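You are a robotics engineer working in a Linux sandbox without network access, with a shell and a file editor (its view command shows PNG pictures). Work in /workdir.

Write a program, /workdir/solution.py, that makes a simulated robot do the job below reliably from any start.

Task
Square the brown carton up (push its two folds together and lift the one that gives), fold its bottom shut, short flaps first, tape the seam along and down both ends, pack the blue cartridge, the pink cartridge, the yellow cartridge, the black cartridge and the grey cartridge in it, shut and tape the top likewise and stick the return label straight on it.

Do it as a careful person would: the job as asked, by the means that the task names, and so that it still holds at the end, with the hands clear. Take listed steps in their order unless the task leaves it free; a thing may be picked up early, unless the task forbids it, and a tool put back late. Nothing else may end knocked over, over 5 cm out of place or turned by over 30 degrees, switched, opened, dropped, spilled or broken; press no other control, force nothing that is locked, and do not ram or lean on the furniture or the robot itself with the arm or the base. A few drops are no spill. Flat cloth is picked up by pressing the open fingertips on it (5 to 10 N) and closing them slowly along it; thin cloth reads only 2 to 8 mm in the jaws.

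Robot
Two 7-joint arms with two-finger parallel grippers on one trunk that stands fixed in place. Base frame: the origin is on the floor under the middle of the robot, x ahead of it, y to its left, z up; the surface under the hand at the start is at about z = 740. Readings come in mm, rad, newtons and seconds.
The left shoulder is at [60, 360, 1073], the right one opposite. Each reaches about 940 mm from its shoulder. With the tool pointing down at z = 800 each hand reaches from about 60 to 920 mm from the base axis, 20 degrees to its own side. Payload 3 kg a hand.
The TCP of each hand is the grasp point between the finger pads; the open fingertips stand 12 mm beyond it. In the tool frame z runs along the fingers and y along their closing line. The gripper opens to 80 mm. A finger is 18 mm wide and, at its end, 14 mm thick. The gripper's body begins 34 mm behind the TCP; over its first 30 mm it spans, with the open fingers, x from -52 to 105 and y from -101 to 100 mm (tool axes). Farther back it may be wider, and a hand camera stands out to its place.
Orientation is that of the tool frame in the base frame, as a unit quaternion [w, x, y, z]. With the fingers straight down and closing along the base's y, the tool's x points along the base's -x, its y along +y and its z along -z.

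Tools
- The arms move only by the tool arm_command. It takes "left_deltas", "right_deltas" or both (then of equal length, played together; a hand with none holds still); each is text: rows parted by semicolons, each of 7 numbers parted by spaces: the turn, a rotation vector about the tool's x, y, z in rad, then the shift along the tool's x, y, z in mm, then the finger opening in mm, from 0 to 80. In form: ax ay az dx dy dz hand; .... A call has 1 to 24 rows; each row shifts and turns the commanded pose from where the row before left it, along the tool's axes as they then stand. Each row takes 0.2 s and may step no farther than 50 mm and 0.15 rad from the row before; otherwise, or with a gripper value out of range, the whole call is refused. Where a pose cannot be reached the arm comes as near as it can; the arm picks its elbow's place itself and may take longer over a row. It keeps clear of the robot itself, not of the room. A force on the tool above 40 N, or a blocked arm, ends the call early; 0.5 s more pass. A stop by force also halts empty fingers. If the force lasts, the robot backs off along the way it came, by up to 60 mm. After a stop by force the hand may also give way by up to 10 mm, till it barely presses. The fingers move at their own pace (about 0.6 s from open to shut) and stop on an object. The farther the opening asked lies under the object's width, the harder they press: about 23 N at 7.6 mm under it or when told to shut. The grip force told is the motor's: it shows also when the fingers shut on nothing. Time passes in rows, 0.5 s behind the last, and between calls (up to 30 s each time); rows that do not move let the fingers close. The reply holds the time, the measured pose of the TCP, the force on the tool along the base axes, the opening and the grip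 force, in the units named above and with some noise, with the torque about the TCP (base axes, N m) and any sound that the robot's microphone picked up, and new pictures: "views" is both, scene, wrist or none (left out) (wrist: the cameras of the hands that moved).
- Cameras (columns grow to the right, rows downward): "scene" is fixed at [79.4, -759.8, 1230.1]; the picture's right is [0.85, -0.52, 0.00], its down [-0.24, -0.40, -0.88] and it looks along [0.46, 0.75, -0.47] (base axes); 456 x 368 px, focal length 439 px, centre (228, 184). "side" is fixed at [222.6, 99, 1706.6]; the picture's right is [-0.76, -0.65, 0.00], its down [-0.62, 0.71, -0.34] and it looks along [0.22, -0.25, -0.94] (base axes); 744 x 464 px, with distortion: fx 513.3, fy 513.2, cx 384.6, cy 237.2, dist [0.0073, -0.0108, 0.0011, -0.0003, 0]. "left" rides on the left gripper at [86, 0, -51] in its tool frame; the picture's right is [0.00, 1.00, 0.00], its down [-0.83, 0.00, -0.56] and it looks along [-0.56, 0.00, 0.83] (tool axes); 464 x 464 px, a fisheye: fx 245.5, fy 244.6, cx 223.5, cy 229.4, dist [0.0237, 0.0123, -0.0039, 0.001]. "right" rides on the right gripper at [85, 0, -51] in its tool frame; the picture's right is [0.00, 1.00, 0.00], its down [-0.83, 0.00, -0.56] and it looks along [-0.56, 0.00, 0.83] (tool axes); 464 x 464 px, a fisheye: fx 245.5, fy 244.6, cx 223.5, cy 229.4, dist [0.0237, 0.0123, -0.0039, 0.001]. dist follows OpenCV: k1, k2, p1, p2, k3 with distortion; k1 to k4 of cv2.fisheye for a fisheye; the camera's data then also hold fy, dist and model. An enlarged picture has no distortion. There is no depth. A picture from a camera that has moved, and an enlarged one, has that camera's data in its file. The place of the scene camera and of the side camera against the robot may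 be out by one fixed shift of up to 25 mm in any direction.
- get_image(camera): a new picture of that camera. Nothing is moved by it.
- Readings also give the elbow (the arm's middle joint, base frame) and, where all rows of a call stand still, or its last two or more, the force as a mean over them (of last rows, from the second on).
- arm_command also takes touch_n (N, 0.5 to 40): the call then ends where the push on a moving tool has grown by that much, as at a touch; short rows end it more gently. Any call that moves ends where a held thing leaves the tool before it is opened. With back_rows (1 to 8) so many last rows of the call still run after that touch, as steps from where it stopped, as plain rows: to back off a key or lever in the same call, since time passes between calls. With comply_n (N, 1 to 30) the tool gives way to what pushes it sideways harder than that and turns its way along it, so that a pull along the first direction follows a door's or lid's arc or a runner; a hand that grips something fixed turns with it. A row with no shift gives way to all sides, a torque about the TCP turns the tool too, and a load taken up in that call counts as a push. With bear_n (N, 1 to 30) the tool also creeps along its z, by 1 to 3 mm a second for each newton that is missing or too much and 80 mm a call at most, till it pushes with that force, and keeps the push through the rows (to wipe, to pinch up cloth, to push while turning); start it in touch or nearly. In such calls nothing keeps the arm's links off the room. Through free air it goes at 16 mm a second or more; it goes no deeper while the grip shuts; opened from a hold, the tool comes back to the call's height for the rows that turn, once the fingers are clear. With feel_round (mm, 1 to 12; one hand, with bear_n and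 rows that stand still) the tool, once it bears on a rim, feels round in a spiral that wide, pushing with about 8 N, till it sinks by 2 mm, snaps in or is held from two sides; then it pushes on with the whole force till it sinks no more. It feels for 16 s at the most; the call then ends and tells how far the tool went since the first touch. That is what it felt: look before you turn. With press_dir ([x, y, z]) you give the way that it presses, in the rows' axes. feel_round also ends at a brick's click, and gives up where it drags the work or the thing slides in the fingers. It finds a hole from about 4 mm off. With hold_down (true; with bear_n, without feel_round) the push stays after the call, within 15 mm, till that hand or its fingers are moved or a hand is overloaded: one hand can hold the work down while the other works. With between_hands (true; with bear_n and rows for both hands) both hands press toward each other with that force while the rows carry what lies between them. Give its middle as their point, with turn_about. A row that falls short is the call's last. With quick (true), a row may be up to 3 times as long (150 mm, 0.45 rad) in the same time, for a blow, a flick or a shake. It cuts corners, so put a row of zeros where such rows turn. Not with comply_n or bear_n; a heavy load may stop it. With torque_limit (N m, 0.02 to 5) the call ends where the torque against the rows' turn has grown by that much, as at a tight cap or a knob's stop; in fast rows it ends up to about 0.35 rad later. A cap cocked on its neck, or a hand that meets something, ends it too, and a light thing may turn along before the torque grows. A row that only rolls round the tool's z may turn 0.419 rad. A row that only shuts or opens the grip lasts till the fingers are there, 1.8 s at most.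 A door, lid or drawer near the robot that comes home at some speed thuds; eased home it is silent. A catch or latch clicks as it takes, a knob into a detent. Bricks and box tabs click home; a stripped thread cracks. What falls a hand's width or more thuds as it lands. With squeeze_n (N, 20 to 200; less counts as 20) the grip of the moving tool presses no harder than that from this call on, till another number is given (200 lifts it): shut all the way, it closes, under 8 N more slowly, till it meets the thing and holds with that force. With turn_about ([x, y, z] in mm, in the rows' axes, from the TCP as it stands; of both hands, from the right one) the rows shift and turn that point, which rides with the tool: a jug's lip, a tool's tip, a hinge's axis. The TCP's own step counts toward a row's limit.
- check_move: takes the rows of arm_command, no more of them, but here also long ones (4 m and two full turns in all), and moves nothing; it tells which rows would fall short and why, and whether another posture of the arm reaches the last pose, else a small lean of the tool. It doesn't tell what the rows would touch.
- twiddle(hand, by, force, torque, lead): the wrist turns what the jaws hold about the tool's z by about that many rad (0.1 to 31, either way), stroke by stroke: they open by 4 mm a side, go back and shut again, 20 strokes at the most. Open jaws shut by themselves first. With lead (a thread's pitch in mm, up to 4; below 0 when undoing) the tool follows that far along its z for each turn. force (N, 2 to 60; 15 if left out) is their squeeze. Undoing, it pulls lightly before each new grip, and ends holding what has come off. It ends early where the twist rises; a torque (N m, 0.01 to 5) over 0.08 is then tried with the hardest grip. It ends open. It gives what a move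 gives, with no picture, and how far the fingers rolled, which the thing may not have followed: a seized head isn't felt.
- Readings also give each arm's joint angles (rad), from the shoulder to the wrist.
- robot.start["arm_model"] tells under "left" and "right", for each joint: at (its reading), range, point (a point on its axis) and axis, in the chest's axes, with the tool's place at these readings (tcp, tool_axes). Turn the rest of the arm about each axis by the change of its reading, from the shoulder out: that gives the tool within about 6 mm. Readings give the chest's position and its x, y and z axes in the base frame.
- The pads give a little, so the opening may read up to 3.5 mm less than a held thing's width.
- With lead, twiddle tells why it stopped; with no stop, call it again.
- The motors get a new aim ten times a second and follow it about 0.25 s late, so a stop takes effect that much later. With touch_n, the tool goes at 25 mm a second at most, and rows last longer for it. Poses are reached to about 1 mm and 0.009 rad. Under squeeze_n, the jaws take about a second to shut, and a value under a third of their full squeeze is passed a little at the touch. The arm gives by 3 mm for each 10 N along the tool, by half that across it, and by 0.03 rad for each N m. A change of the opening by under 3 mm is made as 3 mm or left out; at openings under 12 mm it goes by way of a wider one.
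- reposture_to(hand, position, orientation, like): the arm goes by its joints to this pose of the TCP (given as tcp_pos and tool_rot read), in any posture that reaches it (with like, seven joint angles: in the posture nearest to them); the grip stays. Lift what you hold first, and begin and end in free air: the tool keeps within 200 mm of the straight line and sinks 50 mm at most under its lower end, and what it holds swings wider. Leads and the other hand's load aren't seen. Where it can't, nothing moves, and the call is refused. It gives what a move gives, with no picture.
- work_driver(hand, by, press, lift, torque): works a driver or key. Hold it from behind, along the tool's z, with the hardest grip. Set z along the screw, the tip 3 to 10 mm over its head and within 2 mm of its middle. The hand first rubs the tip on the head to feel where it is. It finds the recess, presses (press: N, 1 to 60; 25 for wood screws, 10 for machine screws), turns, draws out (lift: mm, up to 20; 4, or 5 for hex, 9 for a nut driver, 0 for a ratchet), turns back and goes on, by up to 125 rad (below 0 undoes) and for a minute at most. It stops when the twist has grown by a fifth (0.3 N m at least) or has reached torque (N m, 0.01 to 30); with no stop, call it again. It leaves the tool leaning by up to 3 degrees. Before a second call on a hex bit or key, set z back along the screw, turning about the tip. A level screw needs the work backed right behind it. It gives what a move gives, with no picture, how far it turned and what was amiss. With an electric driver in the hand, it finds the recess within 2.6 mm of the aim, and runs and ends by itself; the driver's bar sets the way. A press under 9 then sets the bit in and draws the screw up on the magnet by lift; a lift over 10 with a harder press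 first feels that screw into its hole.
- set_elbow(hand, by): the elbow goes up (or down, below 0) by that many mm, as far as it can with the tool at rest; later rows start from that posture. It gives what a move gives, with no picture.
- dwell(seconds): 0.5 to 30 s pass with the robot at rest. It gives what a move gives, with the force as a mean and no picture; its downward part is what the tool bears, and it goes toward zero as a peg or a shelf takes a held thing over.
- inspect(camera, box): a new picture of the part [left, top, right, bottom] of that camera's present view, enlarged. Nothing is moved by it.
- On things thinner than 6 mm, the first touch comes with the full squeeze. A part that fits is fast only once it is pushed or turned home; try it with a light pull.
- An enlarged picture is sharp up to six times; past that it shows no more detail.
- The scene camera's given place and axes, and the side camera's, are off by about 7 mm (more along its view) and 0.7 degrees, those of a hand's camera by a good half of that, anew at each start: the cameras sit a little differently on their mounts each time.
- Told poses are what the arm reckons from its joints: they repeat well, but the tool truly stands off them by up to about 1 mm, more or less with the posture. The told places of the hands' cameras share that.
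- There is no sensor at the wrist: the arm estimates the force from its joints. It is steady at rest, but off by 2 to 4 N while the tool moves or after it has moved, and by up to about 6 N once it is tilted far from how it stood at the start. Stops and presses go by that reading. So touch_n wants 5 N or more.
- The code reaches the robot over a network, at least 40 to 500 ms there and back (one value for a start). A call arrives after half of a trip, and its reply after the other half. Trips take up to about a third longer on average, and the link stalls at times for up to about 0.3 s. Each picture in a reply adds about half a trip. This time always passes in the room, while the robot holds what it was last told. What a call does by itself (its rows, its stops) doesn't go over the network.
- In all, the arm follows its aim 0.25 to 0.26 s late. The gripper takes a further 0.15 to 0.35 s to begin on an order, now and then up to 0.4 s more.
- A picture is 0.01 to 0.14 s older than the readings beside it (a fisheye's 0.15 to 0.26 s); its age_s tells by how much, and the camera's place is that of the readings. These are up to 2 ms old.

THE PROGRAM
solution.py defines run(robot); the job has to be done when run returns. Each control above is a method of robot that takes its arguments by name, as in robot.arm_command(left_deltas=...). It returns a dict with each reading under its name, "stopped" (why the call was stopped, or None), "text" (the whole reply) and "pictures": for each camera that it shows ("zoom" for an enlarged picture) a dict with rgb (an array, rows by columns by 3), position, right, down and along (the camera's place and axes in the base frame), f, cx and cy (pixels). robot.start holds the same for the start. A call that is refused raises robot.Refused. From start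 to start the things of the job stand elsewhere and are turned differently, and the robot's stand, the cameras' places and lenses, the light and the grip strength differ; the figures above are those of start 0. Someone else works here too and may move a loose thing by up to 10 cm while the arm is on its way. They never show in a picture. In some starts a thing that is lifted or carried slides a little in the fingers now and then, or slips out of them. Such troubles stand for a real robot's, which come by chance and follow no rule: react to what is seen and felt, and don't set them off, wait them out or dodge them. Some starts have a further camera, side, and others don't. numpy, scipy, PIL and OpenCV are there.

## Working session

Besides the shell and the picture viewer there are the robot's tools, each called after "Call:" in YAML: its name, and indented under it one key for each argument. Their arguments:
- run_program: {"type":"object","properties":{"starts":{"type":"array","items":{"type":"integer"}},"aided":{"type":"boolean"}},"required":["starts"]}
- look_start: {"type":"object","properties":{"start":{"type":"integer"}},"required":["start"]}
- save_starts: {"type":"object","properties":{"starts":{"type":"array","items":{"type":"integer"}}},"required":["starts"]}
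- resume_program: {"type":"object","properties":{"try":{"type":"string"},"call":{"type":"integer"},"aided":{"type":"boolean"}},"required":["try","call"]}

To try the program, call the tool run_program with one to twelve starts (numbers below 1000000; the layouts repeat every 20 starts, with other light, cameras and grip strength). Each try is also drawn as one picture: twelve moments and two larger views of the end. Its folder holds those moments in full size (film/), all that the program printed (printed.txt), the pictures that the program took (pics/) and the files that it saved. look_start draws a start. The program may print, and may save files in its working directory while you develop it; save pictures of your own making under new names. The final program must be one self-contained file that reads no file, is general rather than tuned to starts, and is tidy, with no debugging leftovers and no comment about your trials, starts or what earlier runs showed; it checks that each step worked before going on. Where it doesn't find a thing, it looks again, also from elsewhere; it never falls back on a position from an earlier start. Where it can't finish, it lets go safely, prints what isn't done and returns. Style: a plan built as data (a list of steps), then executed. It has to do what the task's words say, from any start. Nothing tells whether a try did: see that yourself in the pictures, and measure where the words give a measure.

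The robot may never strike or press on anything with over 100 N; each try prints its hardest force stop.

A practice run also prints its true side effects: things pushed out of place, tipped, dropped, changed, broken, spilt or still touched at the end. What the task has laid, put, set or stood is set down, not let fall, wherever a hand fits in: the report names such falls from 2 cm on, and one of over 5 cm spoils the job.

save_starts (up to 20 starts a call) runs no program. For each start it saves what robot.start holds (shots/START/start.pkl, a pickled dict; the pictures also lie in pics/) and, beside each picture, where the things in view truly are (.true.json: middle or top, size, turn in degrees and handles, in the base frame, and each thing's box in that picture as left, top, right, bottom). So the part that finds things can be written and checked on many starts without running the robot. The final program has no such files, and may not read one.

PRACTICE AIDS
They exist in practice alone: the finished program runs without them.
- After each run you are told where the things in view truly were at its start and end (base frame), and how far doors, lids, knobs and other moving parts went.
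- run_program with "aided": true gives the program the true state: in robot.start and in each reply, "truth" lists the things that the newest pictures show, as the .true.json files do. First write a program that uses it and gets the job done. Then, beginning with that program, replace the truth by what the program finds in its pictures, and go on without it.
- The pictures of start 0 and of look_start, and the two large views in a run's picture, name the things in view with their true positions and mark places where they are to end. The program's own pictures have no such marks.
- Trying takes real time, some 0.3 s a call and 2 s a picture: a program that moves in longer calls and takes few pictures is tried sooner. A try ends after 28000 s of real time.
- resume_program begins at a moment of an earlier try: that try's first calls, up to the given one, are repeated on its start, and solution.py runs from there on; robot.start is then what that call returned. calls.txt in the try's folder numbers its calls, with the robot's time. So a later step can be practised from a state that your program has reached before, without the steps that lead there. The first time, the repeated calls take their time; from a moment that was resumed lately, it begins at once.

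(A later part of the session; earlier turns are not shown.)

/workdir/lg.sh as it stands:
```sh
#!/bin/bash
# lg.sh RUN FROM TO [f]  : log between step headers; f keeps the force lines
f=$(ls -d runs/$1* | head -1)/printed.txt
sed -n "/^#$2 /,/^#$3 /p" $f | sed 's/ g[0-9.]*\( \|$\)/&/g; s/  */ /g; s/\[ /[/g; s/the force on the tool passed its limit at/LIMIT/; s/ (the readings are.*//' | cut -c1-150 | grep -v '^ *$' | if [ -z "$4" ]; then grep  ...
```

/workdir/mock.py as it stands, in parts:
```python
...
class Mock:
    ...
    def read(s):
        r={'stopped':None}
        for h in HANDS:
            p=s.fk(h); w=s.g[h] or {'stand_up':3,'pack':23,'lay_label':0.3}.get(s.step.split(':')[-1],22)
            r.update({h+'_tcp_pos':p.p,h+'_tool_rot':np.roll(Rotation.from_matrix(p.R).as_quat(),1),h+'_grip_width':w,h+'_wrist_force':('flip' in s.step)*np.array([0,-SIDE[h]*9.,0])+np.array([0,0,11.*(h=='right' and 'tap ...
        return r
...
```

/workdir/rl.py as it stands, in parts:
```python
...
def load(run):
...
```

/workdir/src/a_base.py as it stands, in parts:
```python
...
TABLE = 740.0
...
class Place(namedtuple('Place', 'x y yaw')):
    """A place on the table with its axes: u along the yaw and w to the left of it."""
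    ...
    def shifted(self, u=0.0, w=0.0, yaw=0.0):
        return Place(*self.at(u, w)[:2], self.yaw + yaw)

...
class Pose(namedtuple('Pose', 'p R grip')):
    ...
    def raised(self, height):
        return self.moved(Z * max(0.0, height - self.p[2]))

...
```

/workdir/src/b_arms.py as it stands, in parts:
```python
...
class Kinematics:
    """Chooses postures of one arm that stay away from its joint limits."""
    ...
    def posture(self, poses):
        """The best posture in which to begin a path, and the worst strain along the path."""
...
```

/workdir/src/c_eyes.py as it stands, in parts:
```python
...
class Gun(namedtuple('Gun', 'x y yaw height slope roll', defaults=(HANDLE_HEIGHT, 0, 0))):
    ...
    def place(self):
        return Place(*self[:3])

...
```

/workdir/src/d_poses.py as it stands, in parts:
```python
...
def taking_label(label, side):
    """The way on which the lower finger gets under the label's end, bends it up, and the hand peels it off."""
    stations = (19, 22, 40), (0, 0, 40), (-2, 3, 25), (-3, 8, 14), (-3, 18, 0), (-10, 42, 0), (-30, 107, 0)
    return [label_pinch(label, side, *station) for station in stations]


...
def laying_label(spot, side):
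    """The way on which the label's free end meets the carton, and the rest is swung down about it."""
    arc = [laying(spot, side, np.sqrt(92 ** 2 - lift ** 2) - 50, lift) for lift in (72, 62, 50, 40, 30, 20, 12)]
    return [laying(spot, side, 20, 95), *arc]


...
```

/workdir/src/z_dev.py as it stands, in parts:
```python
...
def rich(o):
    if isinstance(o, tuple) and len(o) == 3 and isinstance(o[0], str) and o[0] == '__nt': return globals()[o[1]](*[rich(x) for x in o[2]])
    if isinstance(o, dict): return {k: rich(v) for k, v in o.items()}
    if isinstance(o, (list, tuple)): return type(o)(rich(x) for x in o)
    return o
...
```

```bash
cd /workdir; d=runs/114_start75; ls $d $d/film; sed -n '/^58[0-9]/p;/^59[01]/p' $d/calls.txt | cut -c1-260; cat gv.py; cat rl.py
```

```text
runs/114_start75:
calls.txt
film
film.png
log.pkl
pics
printed.txt
solution.py
state_0.bin
state_1.bin
state_10.bin
state_11.bin
state_12.bin
state_13.bin
state_14.bin
state_15.bin
state_16.bin
state_17.bin
state_18.bin
state_19.bin
state_2.bin
state_20.bin
state_21.bin
state_22.bin
state_23.bin
state_24.bin
state_24a.bin
state_24b.bin
state_24c.bin
state_3.bin
state_4.bin
state_5.bin
state_6.bin
state_7.bin
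state_8.bin
state_9.bin

runs/114_start75/film:
00_0s.png
01_63s.png
02_101s.png
03_163s.png
04_236s.png
05_332s.png
06_466s.png
07_652s.png
08_855s.png
09_1061s.png
10_1243s.png
11_1428s.png
580 1271.0 s reposture_to
581 1272.2 s arm_command
582 1272.3 s get_image
583 1274.3 s arm_command
584 1276.4 s reposture_to
585 1278.9 s arm_command
586 1280.5 s arm_command
587 1282.1 s arm_command
588 1283.9 s arm_command
589 1286.1 s arm_command
590 1288.3 s arm_command
591 1291.0 s reposture_to
import sys
from rl import *
L=load(sys.argv[1]); ns=[int(x) for x in sys.argv[2:]]
seen={}
for name,V,args,r,t in L:
    for v in V:
        seen[v.file]=v
calls=[l.split() for l in open(sorted(glob.glob('/workdir/runs/'+sys.argv[1]+'*'))[0]+'/calls.txt')]
d=sorted(glob.glob('/workdir/runs/'+sys.argv[1]+'*'))[0]
N=[int(c[0]) for c in calls if c[0].isdigit() and c[3] in('get_image','inspect')]
fs=sorted(glob.glob(d+'/pics/*.png'),key=lambda f:int(os.path.basename(f).split('_')[0])); fs=[f for f in fs if not os.path.basename(f).startswith('000')]
F=dict(zip(N[::-1],fs[::-1]))
show([np.array(Image.open(F[n]).convert('RGB'))/255 for n in ns],min(len(ns),3))
"""load a run's vision log: L=load('078_start0'); each entry (name, views, args, result, truth)"""
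import os,glob,json,pickle,re
os.environ['OMP_NUM_THREADS']='1'
from PIL import Image
exec(''.join(open('/workdir/src/%s.py'%n).read()+'\n' for n in('a_base','b_arms','c_eyes','d_poses')))
z=open('/workdir/src/z_dev.py').read(); exec(z[z.index('def plain'):z.index('def snapshot')]); exec(z[z.index('def carton_error'):z.index('def spy')])
np.set_printoptions(precision=2,suppress=True,linewidth=200)
def pic(f):
    j=json.load(open(f[:-3]+'json')); p={k:(np.array(v) if isinstance(v,list) else v) for k,v in j.items()}; p['rgb']=np.array(Image.open(f).convert('RGB')); return p
def load(run):
    d=sorted(glob.glob('/workdir/runs/'+run+'*'))[0]; LOG,M,W=pickle.load(open(d+'/log.pkl','rb'))
    calls=[l.split() for l in open(d+'/calls.txt')]; ns=[int(c[0]) for c in calls if c[0].isdigit() and c[3] in('get_image','inspect')]
    fs=sorted(glob.glob(d+'/pics/*.png'),key=lambda f:int(os.path.basename(f).split('_')[0])); fs=[f for f in fs if not os.path.basename(f).startswith('000')]
    F=dict(zip(ns[::-1],fs[::-1])); out=[]
    for name,vs,args,r,t in map(rich,LOG):
        V=[]
        for n,o in vs:
            h='left' if 'left' in os.path.basename(F[n]) else 'right'; v=View(pic(F[n]),o,M[h],W[h]); v.hand=h; v.file=F[n]; V.append(v)
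        out.append((name,V,args,r,t))
    return out
def show(ims,cols=4,f='/workdir/v/m.png'):
    ims=[np.uint8(np.clip(i if i.ndim==3 else np.dstack([i]*3),0,1)*255) for i in ims]; h=max(i.shape[0] for i in ims); w=max(i.shape[1] for i in ims)
    c=np.zeros((h*-(-len(ims)//cols),w*cols,3),np.uint8)
    for k,i in enumerate(ims): c[k//cols*h:k//cols*h+i.shape[0],k%cols*w:k%cols*w+i.shape[1]]=i
    Image.fromarray(c).save(f)
```

```bash
cd /workdir; sed -n '1925,1931p' runs/114_start75/solution.py; for d in runs/1[01]*_start* runs/09[5-9]_start*; do if grep -q '^#24' $d/printed.txt; then echo "== $d: $(sed -n '/^#24 /,/^#25 /p' $d/printed.txt | sed 's/  */ /g; s/\[ /[/g' | grep -E '^ [0-9]+ (l |label \()' | head -4 | cut -c1-60 | tr '\n' '|')"; fi; done
```

```text
        way = taking_label(label, side)
        arms.approach(TABLE + 260, left=way)
        arms.move(left=way[1], step=8, hold=1)
        arms.move(left=way[2:4], hold=3)
        arms.move(left=way[4], hold=5)
        arms.move(left=way[5:], step=5, hold=2)
        return side
== runs/103_start17:  586 l [543 -74 1070] F[-1 -2 -2] g80.0 | 587 l [499 192 1070] F[0 -1 0] g80.0 RP | 588 l [498 192 965] F[0 0 1] g80.0 | 589 label (533 188 0) err 0.5 -0.3 0.0|
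== runs/103_start34:  577 l [543 -69 1070] F[1 0 -3] g80.0 | 578 l [539 167 1070] F[1 -3 -3] g80.0 RP | 579 l [540 166 965] F[1 -1 1] g80.0 | 580 label (571 179 18) err 1.1 0.4 -0.5|
== runs/103_start45:  601 l [519 -183 1070] F[0 0 -1] g79.9 | 602 l [417 102 1070] F[1 0 -1] g79.9 RP | 603 l [416 103 964] F[0 0 0] g79.9 | 604 label (454 94 -11) err 1.7 1.0 0.0|
== runs/103_start47:  556 l [546 -103 1070] F[-1 -2 1] g80.0 | 557 l [536 161 1070] F[0 -1 0] g80.0 RP | 558 l [535 161 965] F[0 -2 0] g80.0 | 559 label (565 171 2) err -0.3 -0.1 -0.5|
== runs/103_start50:  567 l [503 -94 1069] F[-1 0 -1] g79.9 | 568 l [368 215 1070] F[-1 0 1] g79.9 RP | 569 l [368 214 965] F[-2 0 1] g79.9 | 570 label (405 202 -10) err 0.7 0.4 0.0|
== runs/103_start51:  556 l [512 -134 1070] F[-2 3 0] g79.9 | 557 l [423 156 1070] F[-1 0 -1] g79.9 RP | 558 l [423 155 965] F[-2 1 1] g79.9 | 559 label (459 146 -6) err 0.6 -0.0 -0.5|
== runs/103_start52:  558 l [503 -104 1070] F[1 0 0] g79.8 | 559 l [429 170 1070] F[2 0 -1] g79.8 RP | 560 l [428 169 965] F[3 0 0] g79.8 | 561 label (470 183 11) err 0.2 0.1 0.0|
== runs/103_start56:  555 l [632 -78 1070] F[-2 0 -2] g79.4 | 556 l [589 206 1070] F[-1 0 0] g79.4 RP | 557 l [588 206 965] F[-1 0 -1] g79.4 | 558 label (621 196 -10) err 1.5 -0.0 -0.5|
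== runs/103_start58:  542 l [498 -66 1070] F[1 1 0] g79.9 | 543 l [483 199 1070] F[0 1 0] g79.9 RP | 544 l [483 198 965] F[-1 0 1] g79.9 | 545 label (513 211 16) err 0.1 1.0 0.0|
== runs/103_start59:  544 l [493 -37 1070] F[-2 1 1] g80.1 | 545 l [387 239 1069] F[0 0 1] g80.1 RP | 546 l [387 239 965] F[-1 2 1] g80.1 | 547 label (421 230 -5) err -0.9 -1.0 0.0|
== runs/108_start60:  545 label (497 253 -25) err 2.1 -1.2 0.0| 548 l [439 280 840] F[0 -4 -2] g39.7 | 550 l [457 272 826] F[-6 -3 0] g14.1 | 551 l [461 270 842] F[6 -6 11] g2.2/30 |
== runs/108_start62:  550 label (485 176 8) err 0.7 0.3 0.5| 556 l [446 171 843] F[8 4 17] g0.4/45 | 564 l [410 -220 870] F[-1 1 10] g0.2/45 | 565 l [410 -220 870] F[0 1 10] g0.2/45 |
== runs/108_start63:  569 l [632 -56 1070] F[-4 4 -1] g80.1 | 572 label (647 188 6) err 0.6 0.1 0.5| 578 l [608 183 842] F[4 2 9] g1.7/27 | 581 l [547 -212 1000] F[-2 5 -2] g0.3/28 RP |
== runs/108_start64:  624 label (537 234 -6) err 1.2 -0.7 -0.5| 630 l [497 238 842] F[6 0 12] g0.4/28 |
== runs/108_start65:  603 label (452 94 -10) err -0.1 -0.5 0.5| 609 l [412 101 841] F[4 0 13] g2.7/32 | 612 l [406 -323 1000] F[-4 -1 0] g0.4/32 RP |
== runs/108_start66:  560 label (558 214 -24) err 0.5 0.8 0.5| 566 l [522 228 843] F[5 -3 12] g0.5/32 | 577 l [468 -192 896] F[-1 -2 -4] g8.4 |
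== runs/108_start67:  556 l [548 -104 1070] F[3 -3 -2] g80.0 | 559 label (566 170 2) err 0.6 0.1 0.5| 565 l [526 168 843] F[10 0 13] g0.3/45 | 568 l [450 -253 1000] F[4 -2 -1] g0.3/45 RP |
== runs/108_start68:  683 label (408 146 -4) err 0.2 -0.3 0.5| 689 l [367 149 840] F[4 5 13] g3.2/31 | 695 l [412 -243 869] F[-1 2 5] g0.3/31 | 696 l [412 -243 869] F[-1 1 5] g0.3/31 |
== runs/108_start70:  568 label (405 202 -10) err 0.6 0.5 0.0| 579 l [412 -224 870] F[2 3 3] g0.3/28 | 580 l [412 -224 870] F[2 4 3] g0.3/28 | 585 l [425 -187 896] F[3 3 -2] g8.6 |
== runs/108_start71:  562 label (458 146 -6) err -0.2 -0.4 -0.5| 568 l [419 149 843] F[8 0 17] g0.3/43 | 576 l [413 -258 869] F[-1 -1 4] g0.3/43 | 577 l [413 -258 869] F[-1 -1 5] g0.3/43 |
== runs/114_start64:  543 label (537 235 -6) err 0.7 -0.2 -0.5| 549 l [498 240 842] F[7 0 13] g1.5/28 | 555 l [454 -170 869] F[1 -3 5] g0.4/28 | 556 l [454 -170 869] F[0 -2 5] g0.4/29 |
== runs/114_start69:  547 label (482 180 9) err 0.4 -0.0 0.0| 552 l [440 173 826] F[-2 -4 1] g14.0 | 553 l [443 174 841] F[3 2 12] g2.8/29 | 558 l [412 -207 869] F[-1 0 5] g0.2/28 |
== runs/114_start72:  602 label (471 183 10) err -0.1 -0.3 -0.5| 608 l [433 176 841] F[7 3 12] g2.2/31 | 616 l [412 -231 869] F[0 1 5] g0.3/30 | 617 l [412 -231 869] F[1 1 5] g0.3/31 |
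== runs/114_start74:  587 label (570 178 18) err 0.1 0.4 -0.5| 593 l [532 166 840] F[5 3 7] g3.1/24 | 598 l [456 -202 869] F[0 0 6] g0.2/24 | 599 l [456 -202 869] F[0 0 6] g0.2/24 |
== runs/114_start75:  582 label (409 129 8) err 0.8 0.3 0.0| 588 l [371 124 844] F[3 1 2] g0.2/41 stopped in row 5 (left| 600 label (441 159 18) err -84.5 -71.3 8.5| 631 label (440 157 18) err -79.7 -74.4 11.5|
== runs/114_start76:  705 label (621 195 -9) err 1.3 -0.6 0.0| 711 l [582 202 843] F[7 -1 12] g0.5/30 | 716 l [552 -217 869] F[-2 -1 5] g0.3/30 | 717 l [552 -217 869] F[-2 -1 5] g0.3/30 |
== runs/114_start77:  559 label (532 188 0) err -0.5 0.2 0.0| 561 l [466 188 1000] F[-4 0 -2] g80.0 RP | 562 l [467 188 840] F[-4 0 0] g40.0 | 563 l [486 188 818] F[-4 0 -1] g40.0 |
== runs/114_start78:  545 label (514 210 16) err 1.0 -0.4 0.0| 551 l [477 199 842] F[9 4 11] g1.5/34 | 554 l [403 -219 1002] F[-1 0 -4] g0.2/33 | 555 l [404 -218 951] F[-2 0 -4] g0.2/34 |
== runs/114_start79:  549 label (423 230 -5) err 0.7 -0.5 0.0| 555 l [382 234 840] F[6 0 12] g1.9/33 | 558 l [401 -190 1000] F[2 3 2] g0.2/33 RP | 560 l [407 -170 870] F[1 1 8] g0.2/33 |
== runs/114_start81:  628 label (464 137 12) err 1.6 -0.2 -0.5| 634 l [426 129 843] F[8 4 16] g0.4/45 | 638 l [405 -203 1000] F[1 0 -5] g0.2/44 RP | 639 l [404 -282 1000] F[0 0 -4] g0.2/44 |
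== runs/114_start85:  582 label (453 93 -11) err 1.4 -1.0 0.0| 587 l [410 101 826] F[-3 1 -3] g14.4 | 588 l [415 100 841] F[10 -2 6] g2.0/31 | 593 l [415 -303 869] F[-2 2 5] g0.2/30 |
== runs/095_start36:  553 l [632 -80 1069] F[-1 2 0] g79.9 | 554 l [583 203 1070] F[0 1 -1] g79.9 RP | 555 l [583 203 965] F[0 0 0] g79.9 | 556 label (620 196 -10) err 0.2 0.4 -0.5|
== runs/095_start37:  631 l [540 -73 1069] F[1 1 0] g80.0 | 632 l [500 199 1070] F[0 -2 2] g80.0 RP | 633 l [499 199 964] F[-1 2 4] g80.0 | 634 label (531 188 0) err -1.1 -0.3 0.5|
== runs/095_start39:  566 l [492 -33 1070] F[1 0 -3] g80.0 | 567 l [387 243 1070] F[1 -1 0] g80.0 RP | 568 l [386 243 965] F[1 0 1] g80.0 | 569 label (423 231 -5) err 0.8 0.5 0.0|
== runs/096_start43:  699 l [629 -56 1070] F[-3 -5 2] g79.5 | 700 l [612 181 1069] F[-1 -1 2] g79.5 RP | 701 l [611 181 965] F[-2 -3 2] g79.5 | 702 label (646 188 6) err 0.4 1.0 0.0|
== runs/097_start38:  577 l [499 -68 1070] F[0 -2 -1] g79.9 | 578 l [482 188 1070] F[0 -1 -1] g79.9 RP | 579 l [482 188 964] F[0 1 2] g79.9 | 580 label (513 210 16) err -0.3 -0.2 0.0|
== runs/097_start40:  912 l [492 -33 1070] F[-1 2 -2] g80.0 | 913 l [462 277 1070] F[0 -1 -1] g80.0 RP | 914 l [462 277 965] F[-1 -2 0] g80.0 | 915 label (498 255 -25) err 1.4 0.9 0.0|
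== runs/097_start41:  671 l [510 -137 1070] F[1 0 1] g79.9 | 672 l [421 122 1070] F[0 0 2] g79.9 RP | 673 l [420 122 965] F[0 -1 2] g79.9 | 674 label (463 137 12) err 0.6 -0.6 0.0|
== runs/097_start42:  543 l [504 -96 1070] F[-2 2 -3] g80.0 | 544 l [447 170 1070] F[-1 0 -4] g80.0 RP | 545 l [447 169 965] F[-2 1 2] g80.0 | 546 label (485 176 8) err 0.7 0.1 0.5|
== runs/097_start43:  586 l [631 -57 1070] F[-3 -2 1] g80.1 | 587 l [612 181 1070] F[-3 -6 2] g80.1 RP | 588 l [611 181 964] F[0 -2 0] g80.1 | 589 label (646 188 6) err -0.1 1.0 0.0|
== runs/097_start45:  575 l [518 -181 1070] F[-1 2 -2] g79.9 | 576 l [421 103 1070] F[-1 0 1] g79.9 RP | 577 l [421 103 965] F[0 0 0] g79.9 | 578 label (455 93 -11) err 2.6 0.3 0.0|
== runs/097_start46:  555 l [545 -97 1069] F[1 -4 -1] g80.0 | 556 l [530 233 1070] F[0 -3 2] g80.0 RP | 557 l [530 233 965] F[0 -3 0] g80.0 | 558 label (557 213 -24) err -0.8 -0.0 0.0|
== runs/097_start48:  564 l [507 -117 1070] F[1 3 -2] g79.6 | 565 l [369 163 1070] F[3 1 1] g79.6 RP | 566 l [368 163 965] F[1 0 3] g79.6 | 567 label (408 146 -4) err -0.2 -0.1 0.5|
== runs/097_start49:  652 l [503 -77 1070] F[-1 -2 -2] g80.1 | 653 l [446 166 1070] F[0 -2 0] g80.1 RP | 654 l [444 166 965] F[-1 -1 1] g80.1 | 655 label (482 180 9) err 0.4 -0.0 0.0|
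== runs/097_start53:  779 l [480 24 1070] F[4 1 -1] g79.6 | 780 l [375 281 1070] F[3 2 -1] g79.6 RP | 781 l [374 281 964] F[3 2 -1] g79.6 | 782 label (418 284 6) err 0.8 0.7 0.5|
```

```bash
cd /workdir; cat mock.py | cut -c1-220; cat > lb2.py <<'E'
import sys, zlib
from rl import *
exec(open('src/e_job.py').read().split("# back:")[0])
def state(run, k): return rich(pickle.loads(zlib.decompress(open(sorted(glob.glob('runs/'+run+'*'))[0]+'/state_%s.bin'%k,'rb').read())))
if __name__=='__main__':
  for run,label in (('114_start78',Place(514,210,16)),):
    n,js,es,aim,reading,model,seen=state(run,24)
    K=Kinematics(model['left'],np.array([0,0,1073.]))
    print(K.low,K.high, js['carton'])
    spot=js['carton'].place.shifted(w=-44)
    for side in (-1,1):
        t=[taking_label(label, side)[0].raised(TABLE + 260), *taking_label(label, side)]; l=laying_label(spot,side)
        (a,s),(b,m)=K.posture(t),K.posture(l)
        print(side,a,s,b,m,abs((b-a)[[4,6]].sum()), K.posture([l[0].raised(1000),*l]))
    print(state(run,'24a')[4]['left_joint angles'])
E
python3 lb2.py
```

```text
"""kinematic dry run: python3 mock.py 0 3 5"""
import sys,os,time
os.environ['OMP_NUM_THREADS']='1'
import off,pickle,numpy as np
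from off import spheres,gap,own,K,ARM
from o2 import HP,boxdist
from sv import survey
exec(''.join(open('/workdir/src/%s.py'%n).read()+'\n' for n in('a_base','b_arms','c_eyes','d_poses','e_job','f_run')))
np.set_printoptions(precision=2,suppress=True,linewidth=200)
JOB0=sum(open('/workdir/src/%s.py'%n).read().count('\n')+1 for n in('a_base','b_arms','c_eyes','d_poses'))
def layout(s):
    f='/workdir/v/layout%d.pkl'%s
    if not os.path.exists(f):
        P,poses,th=survey(s); M=pickle.load(open('/workdir/mounts.pkl','rb')); W=white_of(View(P['v2']['right'])); V=[View(P[v]['right'],80,M[s]['right'],W) for v in('v0','v1','v2','v3')]
        c=th['brown carton']; F=Place(*c['centre'][:2],c['yaw']).shifted(75)
        g=rough_place(V,green,gun_shape,Place(550,-600,0),784,350,range(-180,180,8))
        pickle.dump((th,tuple(g),tuple(table_edge(V[2],F))),open(f,'wb'))
    return pickle.load(open(f,'rb'))
GUNPTS=np.array([(-61,0,30,14),(0,0,30,14),(60,0,30,14),(223,-32,29,22),(180,-10,29,22)]+[(120+27*cos(a),24+27*sin(a),29,25) for a in range(0,360,60)],float)
class Mock:
    class Refused(Exception): pass
    def __init__(s,n):
        s.th,g,e=layout(n); s.gun,s.edge=Place(*g),Place(*e); s.q={h:np.array(ARM[h]['at'],float) for h in HANDS}; s.g={h:80 for h in HANDS}; s.notes={}; s.step=''; s.t=0; s.job=None
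        s.cmd={h:s.fk(h) for h in HANDS}; s.start=dict(s.read(),arm_model=ARM); s.start['chest position']=[0,0,1073.]
        l=s.th.get('carton leaflet'); s.leaf=Place(*l['centre'][:2],l['yaw']+90) if l else Place(s.edge.x+510,-250,0)
        s.P=lambda n,dy=0:Place(*s.th[n]['centre'][:2],s.th[n]['yaw']+dy); s.left=list(COLOURS)
    def fk(s,h): p,R,_,_=K[h].forward(s.q[h][None]); return Pose(p[0],R[0],0)
    def read(s):
        r={'stopped':None}
        for h in HANDS:
            p=s.fk(h); w=s.g[h] or {'stand_up':3,'pack':23,'lay_label':0.3}.get(s.step.split(':')[-1],22)
            r.update({h+'_tcp_pos':p.p,h+'_tool_rot':np.roll(Rotation.from_matrix(p.R).as_quat(),1),h+'_grip_width':w,h+'_wrist_force':('flip' in s.step)*np.array([0,-SIDE[h]*9.,0])+np.array([0,0,11.*(h=='right' and 'tap
        return r
    def note(s,k,v,limit):
        if v<limit:
            if os.environ.get('DBG')==k: print(s.step,k,round(v),s.q['left'],s.q['right'],s.fk('left').p,s.fk('right').p)
            if k[:5] in('short','limit','carto'):
                import traceback; k+='@%d'%[f.lineno-JOB0 for f in traceback.extract_stack() if f.name==s.step.split(':')[1]][0]
            d=s.notes.setdefault(s.step,{}); d[k]=min(d.get(k,1e9),round(v))
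    def check(s,hands):
        s.note('gap',gap(s.q['left'],s.q['right']),30)
        for h in hands:
            p=s.fk(h); P=HP@p.R.T+p.p; S=spheres(h,s.q[h],True); s.note('own'+h[0],own(h,s.q[h]),20)
            F=np.array([p.point(np.array([x,y*(s.g[h]/2+14),12.])) for x in(-9,9) for y in(-1,1)])
            B=np.r_[np.c_[P,np.zeros(len(P))],S[9:-6]]
            s.note('table'+h[0],(B[:,2]-B[:,3]).min()-740,8)
            if h=='right' and s.job.put_back==s.job.lay_gun_down:
                G=(GUNPTS[:,:3]-GUN_GRASP.p)@GUN_GRASP.R@p.R.T+p.p; B=np.r_[B,np.c_[G,GUNPTS[:,3]]]
                s.note('butt',np.hypot(*(G[0]-K[h].points[0])[:2])-130,10)
                if 'return' in s.step or not isinstance(hands,dict): s.note('gun-box',boxdist(G,s.job.carton.place,(113,78),s.job.carton.rim+66)-25,20)
                L=spheres('right',s.q['right'])[:-9]; s.note('gun-own',(np.linalg.norm(G[:,None]-L[None,:,:3],axis=2)-L[None,:,3]-GUNPTS[:,3,None]).min(),int(os.environ.get('OWN',25)))
                L=spheres('left',s.q['left']); s.note('gun-left',(np.linalg.norm(G[:,None]-L[None,:,:3],axis=2)-L[None,:,3]-GUNPTS[:,3,None]).min(),15)
            elif 'gun' not in s.step:
                A=np.r_[B,np.c_[F,np.zeros(4)]]; d=A[:,:3]-s.gun.at(120,24); s.note('gun'+h[0],min((np.hypot(np.maximum(np.hypot(d[:,0],d[:,1])-52,0),np.maximum(d[:,2]-794,0))-A[:,3]).min(),boxdist(A[:,:3],s.gun,(62,10),
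            d=B[:,:3]-s.leaf.at(z=873); n=-s.leaf.u*0.81+Z*0.59; up=s.leaf.u*0.59+Z*0.81
            s.note('leaf'+h[0],(np.linalg.norm([np.maximum(d@n,0),np.maximum(abs(d@s.leaf.w)-210,0),np.maximum(d@up-165,0)],axis=0)-B[:,3]).min(),int(os.environ.get('LEAF',25)))
            if 'pack' in s.step and p.p[1]>s.job.carton.place.y+130:
                c=s.job.carton.place; d=B[:,:3]-c.at(-113,0,830); s.note('carton'+h[0],(np.linalg.norm([d@c.u,np.maximum(abs(d@c.w)-78,0),np.maximum(abs(d[:,2])-88,0)],axis=0)-B[:,3]).min(),18)
            A=np.r_[P,F] if 'label' not in s.step else P
            s.note('feeder'+h[0],boxdist(A,s.P('label feeder'),(60,59),815),6)
            A=np.r_[P,F] if 'pack' not in s.step else P
            s.note('cartr'+h[0],min([boxdist(A,s.P(c+' cartridge'),(44,12),784) for c in s.left]+[99]),6)
    def arm_command(s,views=None,touch_n=None,squeeze_n=None,**k):
        rows={h:[[float(v) for v in r.split()] for r in k[h+'_deltas'].split(';')] for h in HANDS if h+'_deltas' in k}
        for i in range(len(list(rows.values())[0])):
            s.t+=0.2
            for h in rows:
                r=rows[h][i]; c=s.cmd[h]; assert np.linalg.norm(r[:3])<0.15 and np.linalg.norm(r[3:6])<50
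                s.cmd[h]=c=Pose(c.p+c.R@r[3:6],c.R@Rotation.from_rotvec(r[:3]).as_matrix(),0); s.g[h]=r[6]
                s.q[h]=K[h].solve(c,s.q[h][None],5)[0][0]; f=s.fk(h)
                if np.linalg.norm(f.p-c.p)>1: s.q[h]=K[h].solve(c,s.q[h][None],12)[0][0]; f=s.fk(h)
                s.note('short'+h[0],-np.linalg.norm(f.p-c.p),-2); m=np.r_[s.q[h]-K[h].low,K[h].high-s.q[h]]; s.note('limit'+h[0]+'%+d'%((m.argmin()%7+1)*(m.argmin()//7*2-1)),100*m.min(),6)
            if i%2==0: s.check(rows)
            if touch_n==6 and i==3: return dict(s.read(),stopped='as much as was asked')
        s.t+=0.7; return s.read()
    def reposture_to(s,hand,position,orientation,like):
        pose=Pose(np.array(position),Rotation.from_quat(np.roll(orientation,-1)).as_matrix(),0); q,c=K[hand].solve(pose,np.array([like]),4); qs=np.linspace(s.q[hand],q[0],12)
        p=K[hand].forward(qs)[0]; d=p[-1]-p[0]; t=np.clip((p-p[0])@d/(d@d+1e-9),0,1); dev=np.linalg.norm(p-p[0]-t[:,None]*d,axis=1).max(); sink=min(p[0,2],p[-1,2])-p[:,2].min()
        g=[gap(x,s.q['right']) if hand=='left' else gap(s.q['left'],x) for x in qs]
        why='reach' if np.linalg.norm(p[-1]-pose.p)>2 else 'dev' if dev>200 else 'sink' if sink>50 else 'gap' if min(g[1:])<min(55,g[0]) else None
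        if why: d=s.notes.setdefault(s.step,{}); k='no%s_%s'%(hand[0],why); d[k]=d.get(k,0)+1; raise s.Refused(why)
        for x in qs: s.q[hand]=x; s.check([hand])
        s.cmd[hand]=pose; s.t+=2.7; return s.read()
    def dwell(s,seconds): s.t+=seconds; return s.read()
def dry(n,first=0,last=99):
    r=Mock(n); G=globals(); job=r.job=Job(r)
    Eyes.view=lambda s,h:None
    def mc(views,guesses,spot,gun):
        c=guesses[0]; P=np.concatenate(c.shape()); d=P-r.gun.at(120,24)
        r.note('box-gun',min((np.hypot(np.maximum(np.hypot(d[:,0],d[:,1])-52,0),np.maximum(d[:,2]-794,0))).min(),boxdist(P,r.gun,(62,10),784)),10)
        r.note('box-tray',boxdist(P,Place(*np.mean([r.P(k+' cartridge') for k in COLOURS],0)),(57,150),784),5); r.note('box-edge',P[P[:,2]<748,0].min()-r.edge.x,0)
        return 0.8,c
    G.update(match_carton=mc,match_gun=lambda v,s:r.gun,contents=lambda v,b,c:20.*(c not in r.left),tape_contrasts=lambda *a:{},gun_droop=lambda *a:float(os.environ.get('DROOP',1)),
      match_cartridge=lambda v,c,*a:standing(r.P(c+' cartridge').shifted(-2),84,24,743,783),match_label=lambda v,s,z=815:r.P('return label',90) if z==815 else s if 'press' in r.step else None,
      find_mounts=lambda *a:job.eyes.mounts,white_of=lambda v:1,table_edge=lambda *a:r.edge,cartridges=lambda *a:{c:r.P(c+' cartridge') for c in COLOURS},
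      rough_place=lambda v,c,*a:r.P('brown carton').shifted(75) if c is brown else r.P('pink cartridge') if c is not navy else r.P('label feeder',90),View=lambda *a:None)
    Eyes.view=lambda s,h:type('V',(),{'picture':0})
    wr=Arms.within_reach
    def wr2(a,h,p):
        q=wr(a,h,p); d=np.linalg.norm((q.p-a.shoulder(h))[:2])-np.linalg.norm((p.p-a.shoulder(h))[:2]); r.note('nearpush'+h[0],-d,-1); return q
    Arms.within_reach=wr2
    out=''; take=Job.take_cartridge
    def tk(j,c,p):
        if p.grip<41 or abs(p.R[2,2]+0.891)>0.01 or p.R[1,0]<0: r.note('pinch%d_%d'%(p.grip,np.degrees(np.arccos(-p.R[2,2]))*np.sign(p.R[1,0])),0,1)
        r.left.remove(c); return take(j,c,p)
    Job.take_cartridge=tk
    for i,st in enumerate(PLAN[:last+1]):
        r.step='%d:%s'%(i,st.action.__name__)
        try: st.action(job,*st.arguments)
        except Trouble as e: out='FAIL %s %s'%(r.step,e); break
    print(n,'edge %d spot %d %d gap %d t%d'%(r.edge.x,*job.spot[:2],job.left_limit-job.right_limit,r.t),out,'\n    '+' | '.join(k.split(':')[0]+' '+' '.join('%s=%d'%x for x in v.items()) for k,v in ((k,{a:b for a,b in v.
if __name__=='__main__':
    a=[x for x in sys.argv[1:] if '=' not in x]; o=dict(x.split('=') for x in sys.argv[1:] if '=' in x)
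    ns=[int(x) for x in a] or range(20)
    for n in ns: layout(n)
    import multiprocessing as mp
    with mp.Pool(2,maxtasksperchild=1) as p: p.starmap(dry,[(n,0,int(o.get('last',99))) for n in ns],1)
[-2.86 -1.73 -2.86  0.1  -2.86 -0.58 -3.65] [2.86 1.73 2.86 3.04 2.86 3.12 2.08] Carton(place=Place(x=np.float64(435.6266296376927), y=np.float64(-259.4348316571238), yaw=np.float64(-108.84867774408589)), rim=843.5, shear=np.float64(92.3840239276559), near=np.float64(89.28331235228363), right=np.float64(90.0), far=np.float64(85.73316512078557), left=np.float64(90.0))
-1 [ 1.04 -0.45 -0.6   2.74 -1.1   0.66 -3.13] 0.3599717181502845 [ 0.96  0.4  -0.01  1.95  1.23  0.66 -0.35] 9.205966038666397e-06 5.111141679195938 (array([ 0.96,  0.32, -0.01,  1.96,  1.13,  0.69, -0.23]), np.float64(3.770334926412727e-05))
1 [ 0.7  -0.39 -0.27  2.76 -0.95  0.54 -0.09] 0.3215164297951299 [ 0.08  0.63  0.97  2.03  0.51  0.33 -3.09] 0.19453038891983265 1.5481978093956092 (array([ 0.19,  0.44,  0.84,  2.  ,  0.73,  0.48, -3.17]), np.float64(0.19453038891981528))
[-0.091, -0.394, -0.005, 2.433, -0.002, 1.105, -0.094]
```

```bash
cd /workdir; d=runs/114_start73; ls $d/film; ./lg.sh 114_start73 6 9 f | head -50; python3 - <<'E'
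import pickle
import sys
sys.argv=['x']
th,g,e=pickle.load(open('v/layout13.pkl','rb'))
print(g,e); print({k:(v['centre'],v.get('yaw')) for k,v in th.items() if 'flap' not in k and 'wall' not in k})
E
grep -n "def match_label" -A32 src/c_eyes.py; grep -n "def find(" -A30 src/c_eyes.py
```

```text
00_0s.png
01_72s.png
02_115s.png
03_183s.png
04_257s.png
05_364s.png
06_517s.png
07_719s.png
08_937s.png
09_1153s.png
10_1354s.png
11_1563s.png
#6 fold_long @115 t276
 119 l [358 -152 906] F[-1 -2 8] g80.0 r [513 -186 905] F[-1 -2 9] g80.0 
 127 carton 0.71 (436 -169 -102) s87 L54 55 S85 98 err -1.2 0.9 -0.1 | wall 87 53 53 90 89
#7 take_gun @127 t310
 131 l [348 -150 900] F[-7 0 2] g60.1 r [523 -188 901] F[7 -2 -1] g60.1 
 132 l [366 -171 899] F[-8 6 0] g60.1 r [504 -285 901] F[9 -7 -2] g60.1 
 139 carton 0.73 (436 -228 -130) s87 L54 55 S91 86 err -1.1 0.8 0.3 | wall 87 53 53 90 89
 143 gun (357 -467 -22) err -1.2 -0.3 -0.1
 147 r [406 -488 799] F[0 -1 -6] g22.0/23 
 148 r [417 -487 1092] F[0 -1 -4] g22.0/22 
 149 r [434 -489 1190] F[0 0 -5] g22.0/22 
 150 droop 1.1 true 0.5 c [-31.4 17.3 1.2] grasp 54.0
#8 tape @150 t368
 154 l [392 -192 933] F[1 0 18] g69.9 
 155 r [434 -488 1247] F[1 0 -4] g22.0/22 
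 157 droop 1.2 true 0.3 c [-31.3 17.3 0.7] grasp 54.0
 158 r [528 -148 1168] F[-1 -1 -5] g22.0/22 
 163 r [400 -271 1106] F[0 2 4] g22.0/22 
 164 r [380 -295 1106] F[2 1 5] g22.0/22 
 167 r [268 -431 1011] F[-2 -3 -4] g22.8/22 
 168 r [268 -431 985] F[-3 -2 -2] g22.8/22 
 169 r [303 -390 1022] F[1 0 -4] g22.8/22 
 171 r [410 -260 1218] F[-1 1 -4] g22.0/22 
 173 droop 1.6 true 0.0 c [-32.7 17.2 0.4] grasp 51.9
 175 r [546 -59 1039] F[3 3 -4] g23.1/22 
 176 r [546 -59 1060] F[2 3 -4] g23.1/22 
 182 r [514 -134 1108] F[1 1 10] g22.0/22 
 183 r [399 -271 1108] F[2 2 8] g22.0/22 
 184 r [380 -295 1108] F[2 2 8] g22.0/22 
 187 r [268 -430 1010] F[-2 -3 -4] g23.1/22 
 189 r [302 -389 1023] F[0 0 -4] g23.1/22 
 190 r [308 -382 1030] F[1 1 -4] g23.0/22 
#9 return_gun @192 t491
(np.float64(354.0), np.float64(-468.0), -20) (np.float64(247.41142838268905), np.float64(-148.44443697168012), 0)
581:def match_label(views, spot, z=LABEL_HEIGHT):
582-    for reach, mm, swings in ((120, 2, np.arange(-45, 46, 3)), (6, 0.5, np.arange(-3, 3.1, 0.5))):
583-        contrast, spot = max(rectangle(view, spot, reach, LABEL, z, mm, spot.yaw + swings) for view in views)
584-    return spot if contrast > 0.6 else None
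585-
586-
587-def contents(views, box, colour):
588-    """How much of a colour the views show in the open carton, in square cm."""
589-    points = grid(box, TABLE + 35, 90, 2)[:, 12:-12]
590-    ink = drab if colour in ('black', 'grey') else INKS[colour]
591-    return np.mean([cv2.erode(ink(view.sample(points)[0]), np.ones((3, 3))).sum() * 0.04 for view in views])
592-
593-
594-def tape_contrasts(views, box, rim):
595-    """How well the tape stands out from the card beside it, stretch by stretch of the seam and the end walls."""
596-    stretches = {'the seam at %d mm' % u: (box.at(u, 0, rim + CARD / 2), box.u, views.values())
597-                 for u in range(-99, 100, 18)}
598-    for hand, side in SIDE.items():
599-        for depth in (14, 32):
600-            spot = box.at(side * (LENGTH / 2 + CARD), 0, rim + CARD - depth)
601-            stretches['the %s end %d mm down' % (hand, depth)] = spot, Z, [views[hand]]
602-    across = np.arange(-50, 51, 2)
603-    strip, card = (np.abs(across) > 5) & (np.abs(across) < 19), np.abs(across) > 31
604-    contrasts = {}
605-    for name, (spot, along, seeing) in stretches.items():
606-        points = spot + np.linspace(-2, 2, 5)[:, None, None] * along + across[None, :, None] * box.w
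607-        lights = [np.log(view.sample(points)[0].mean(0) + 0.05) for view in seeing]
608-        contrasts[name] = max(np.linalg.norm(np.median(light[strip], 0) - np.median(light[card], 0))
609-                              for light in lights)
610-    return contrasts
611-
612-
613-# ------------------------------------------------------------------ looking
701:    def find(self, name, hand, guess, poses_for, match, near=15, where=lambda place: place):
702-        """Hover over a thing till it is seen where it was expected; look round for it if it is gone."""
703-        spots = surroundings(guess, 110)
704-        for _ in range(8):
705-            require(spots, 'the %s is not to be seen' % name)
706-            spot = spots.pop(0)
707-            thing = match(self.scan(hand, poses_for(spot)), spot)
708-            if thing and where(thing).near(spot, near, 10):
709-                return thing
710-            if thing:
711-                spots.insert(0, where(thing))
712-        raise Trouble('the %s does not stay in its place' % name)
713-
714-    def gun(self, carton):
715-        """The gun, wherever and however it lies on the right of the carton: from afar, then from three sides."""
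716-        spot = Place(carton.x + 80, carton.y - 180, 0)
717-        views = self.scan('right', [looking(spot.shifted(w=w), 20, 480) for w in (-130, 130)])
718-        handle = rough_place(views, green, handle_shape, spot, TABLE + 30, 420, range(0, 180, 8))
719-        return self.find('tape gun', 'right', handle._replace(yaw=0), from_three_sides, match_fallen_gun, 100,
720-                         lambda gun: gun.place.shifted(60)._replace(yaw=0))Traceback (most recent call last):
  File "<stdin>", line 5, in <module>
KeyError: 'centre'
```

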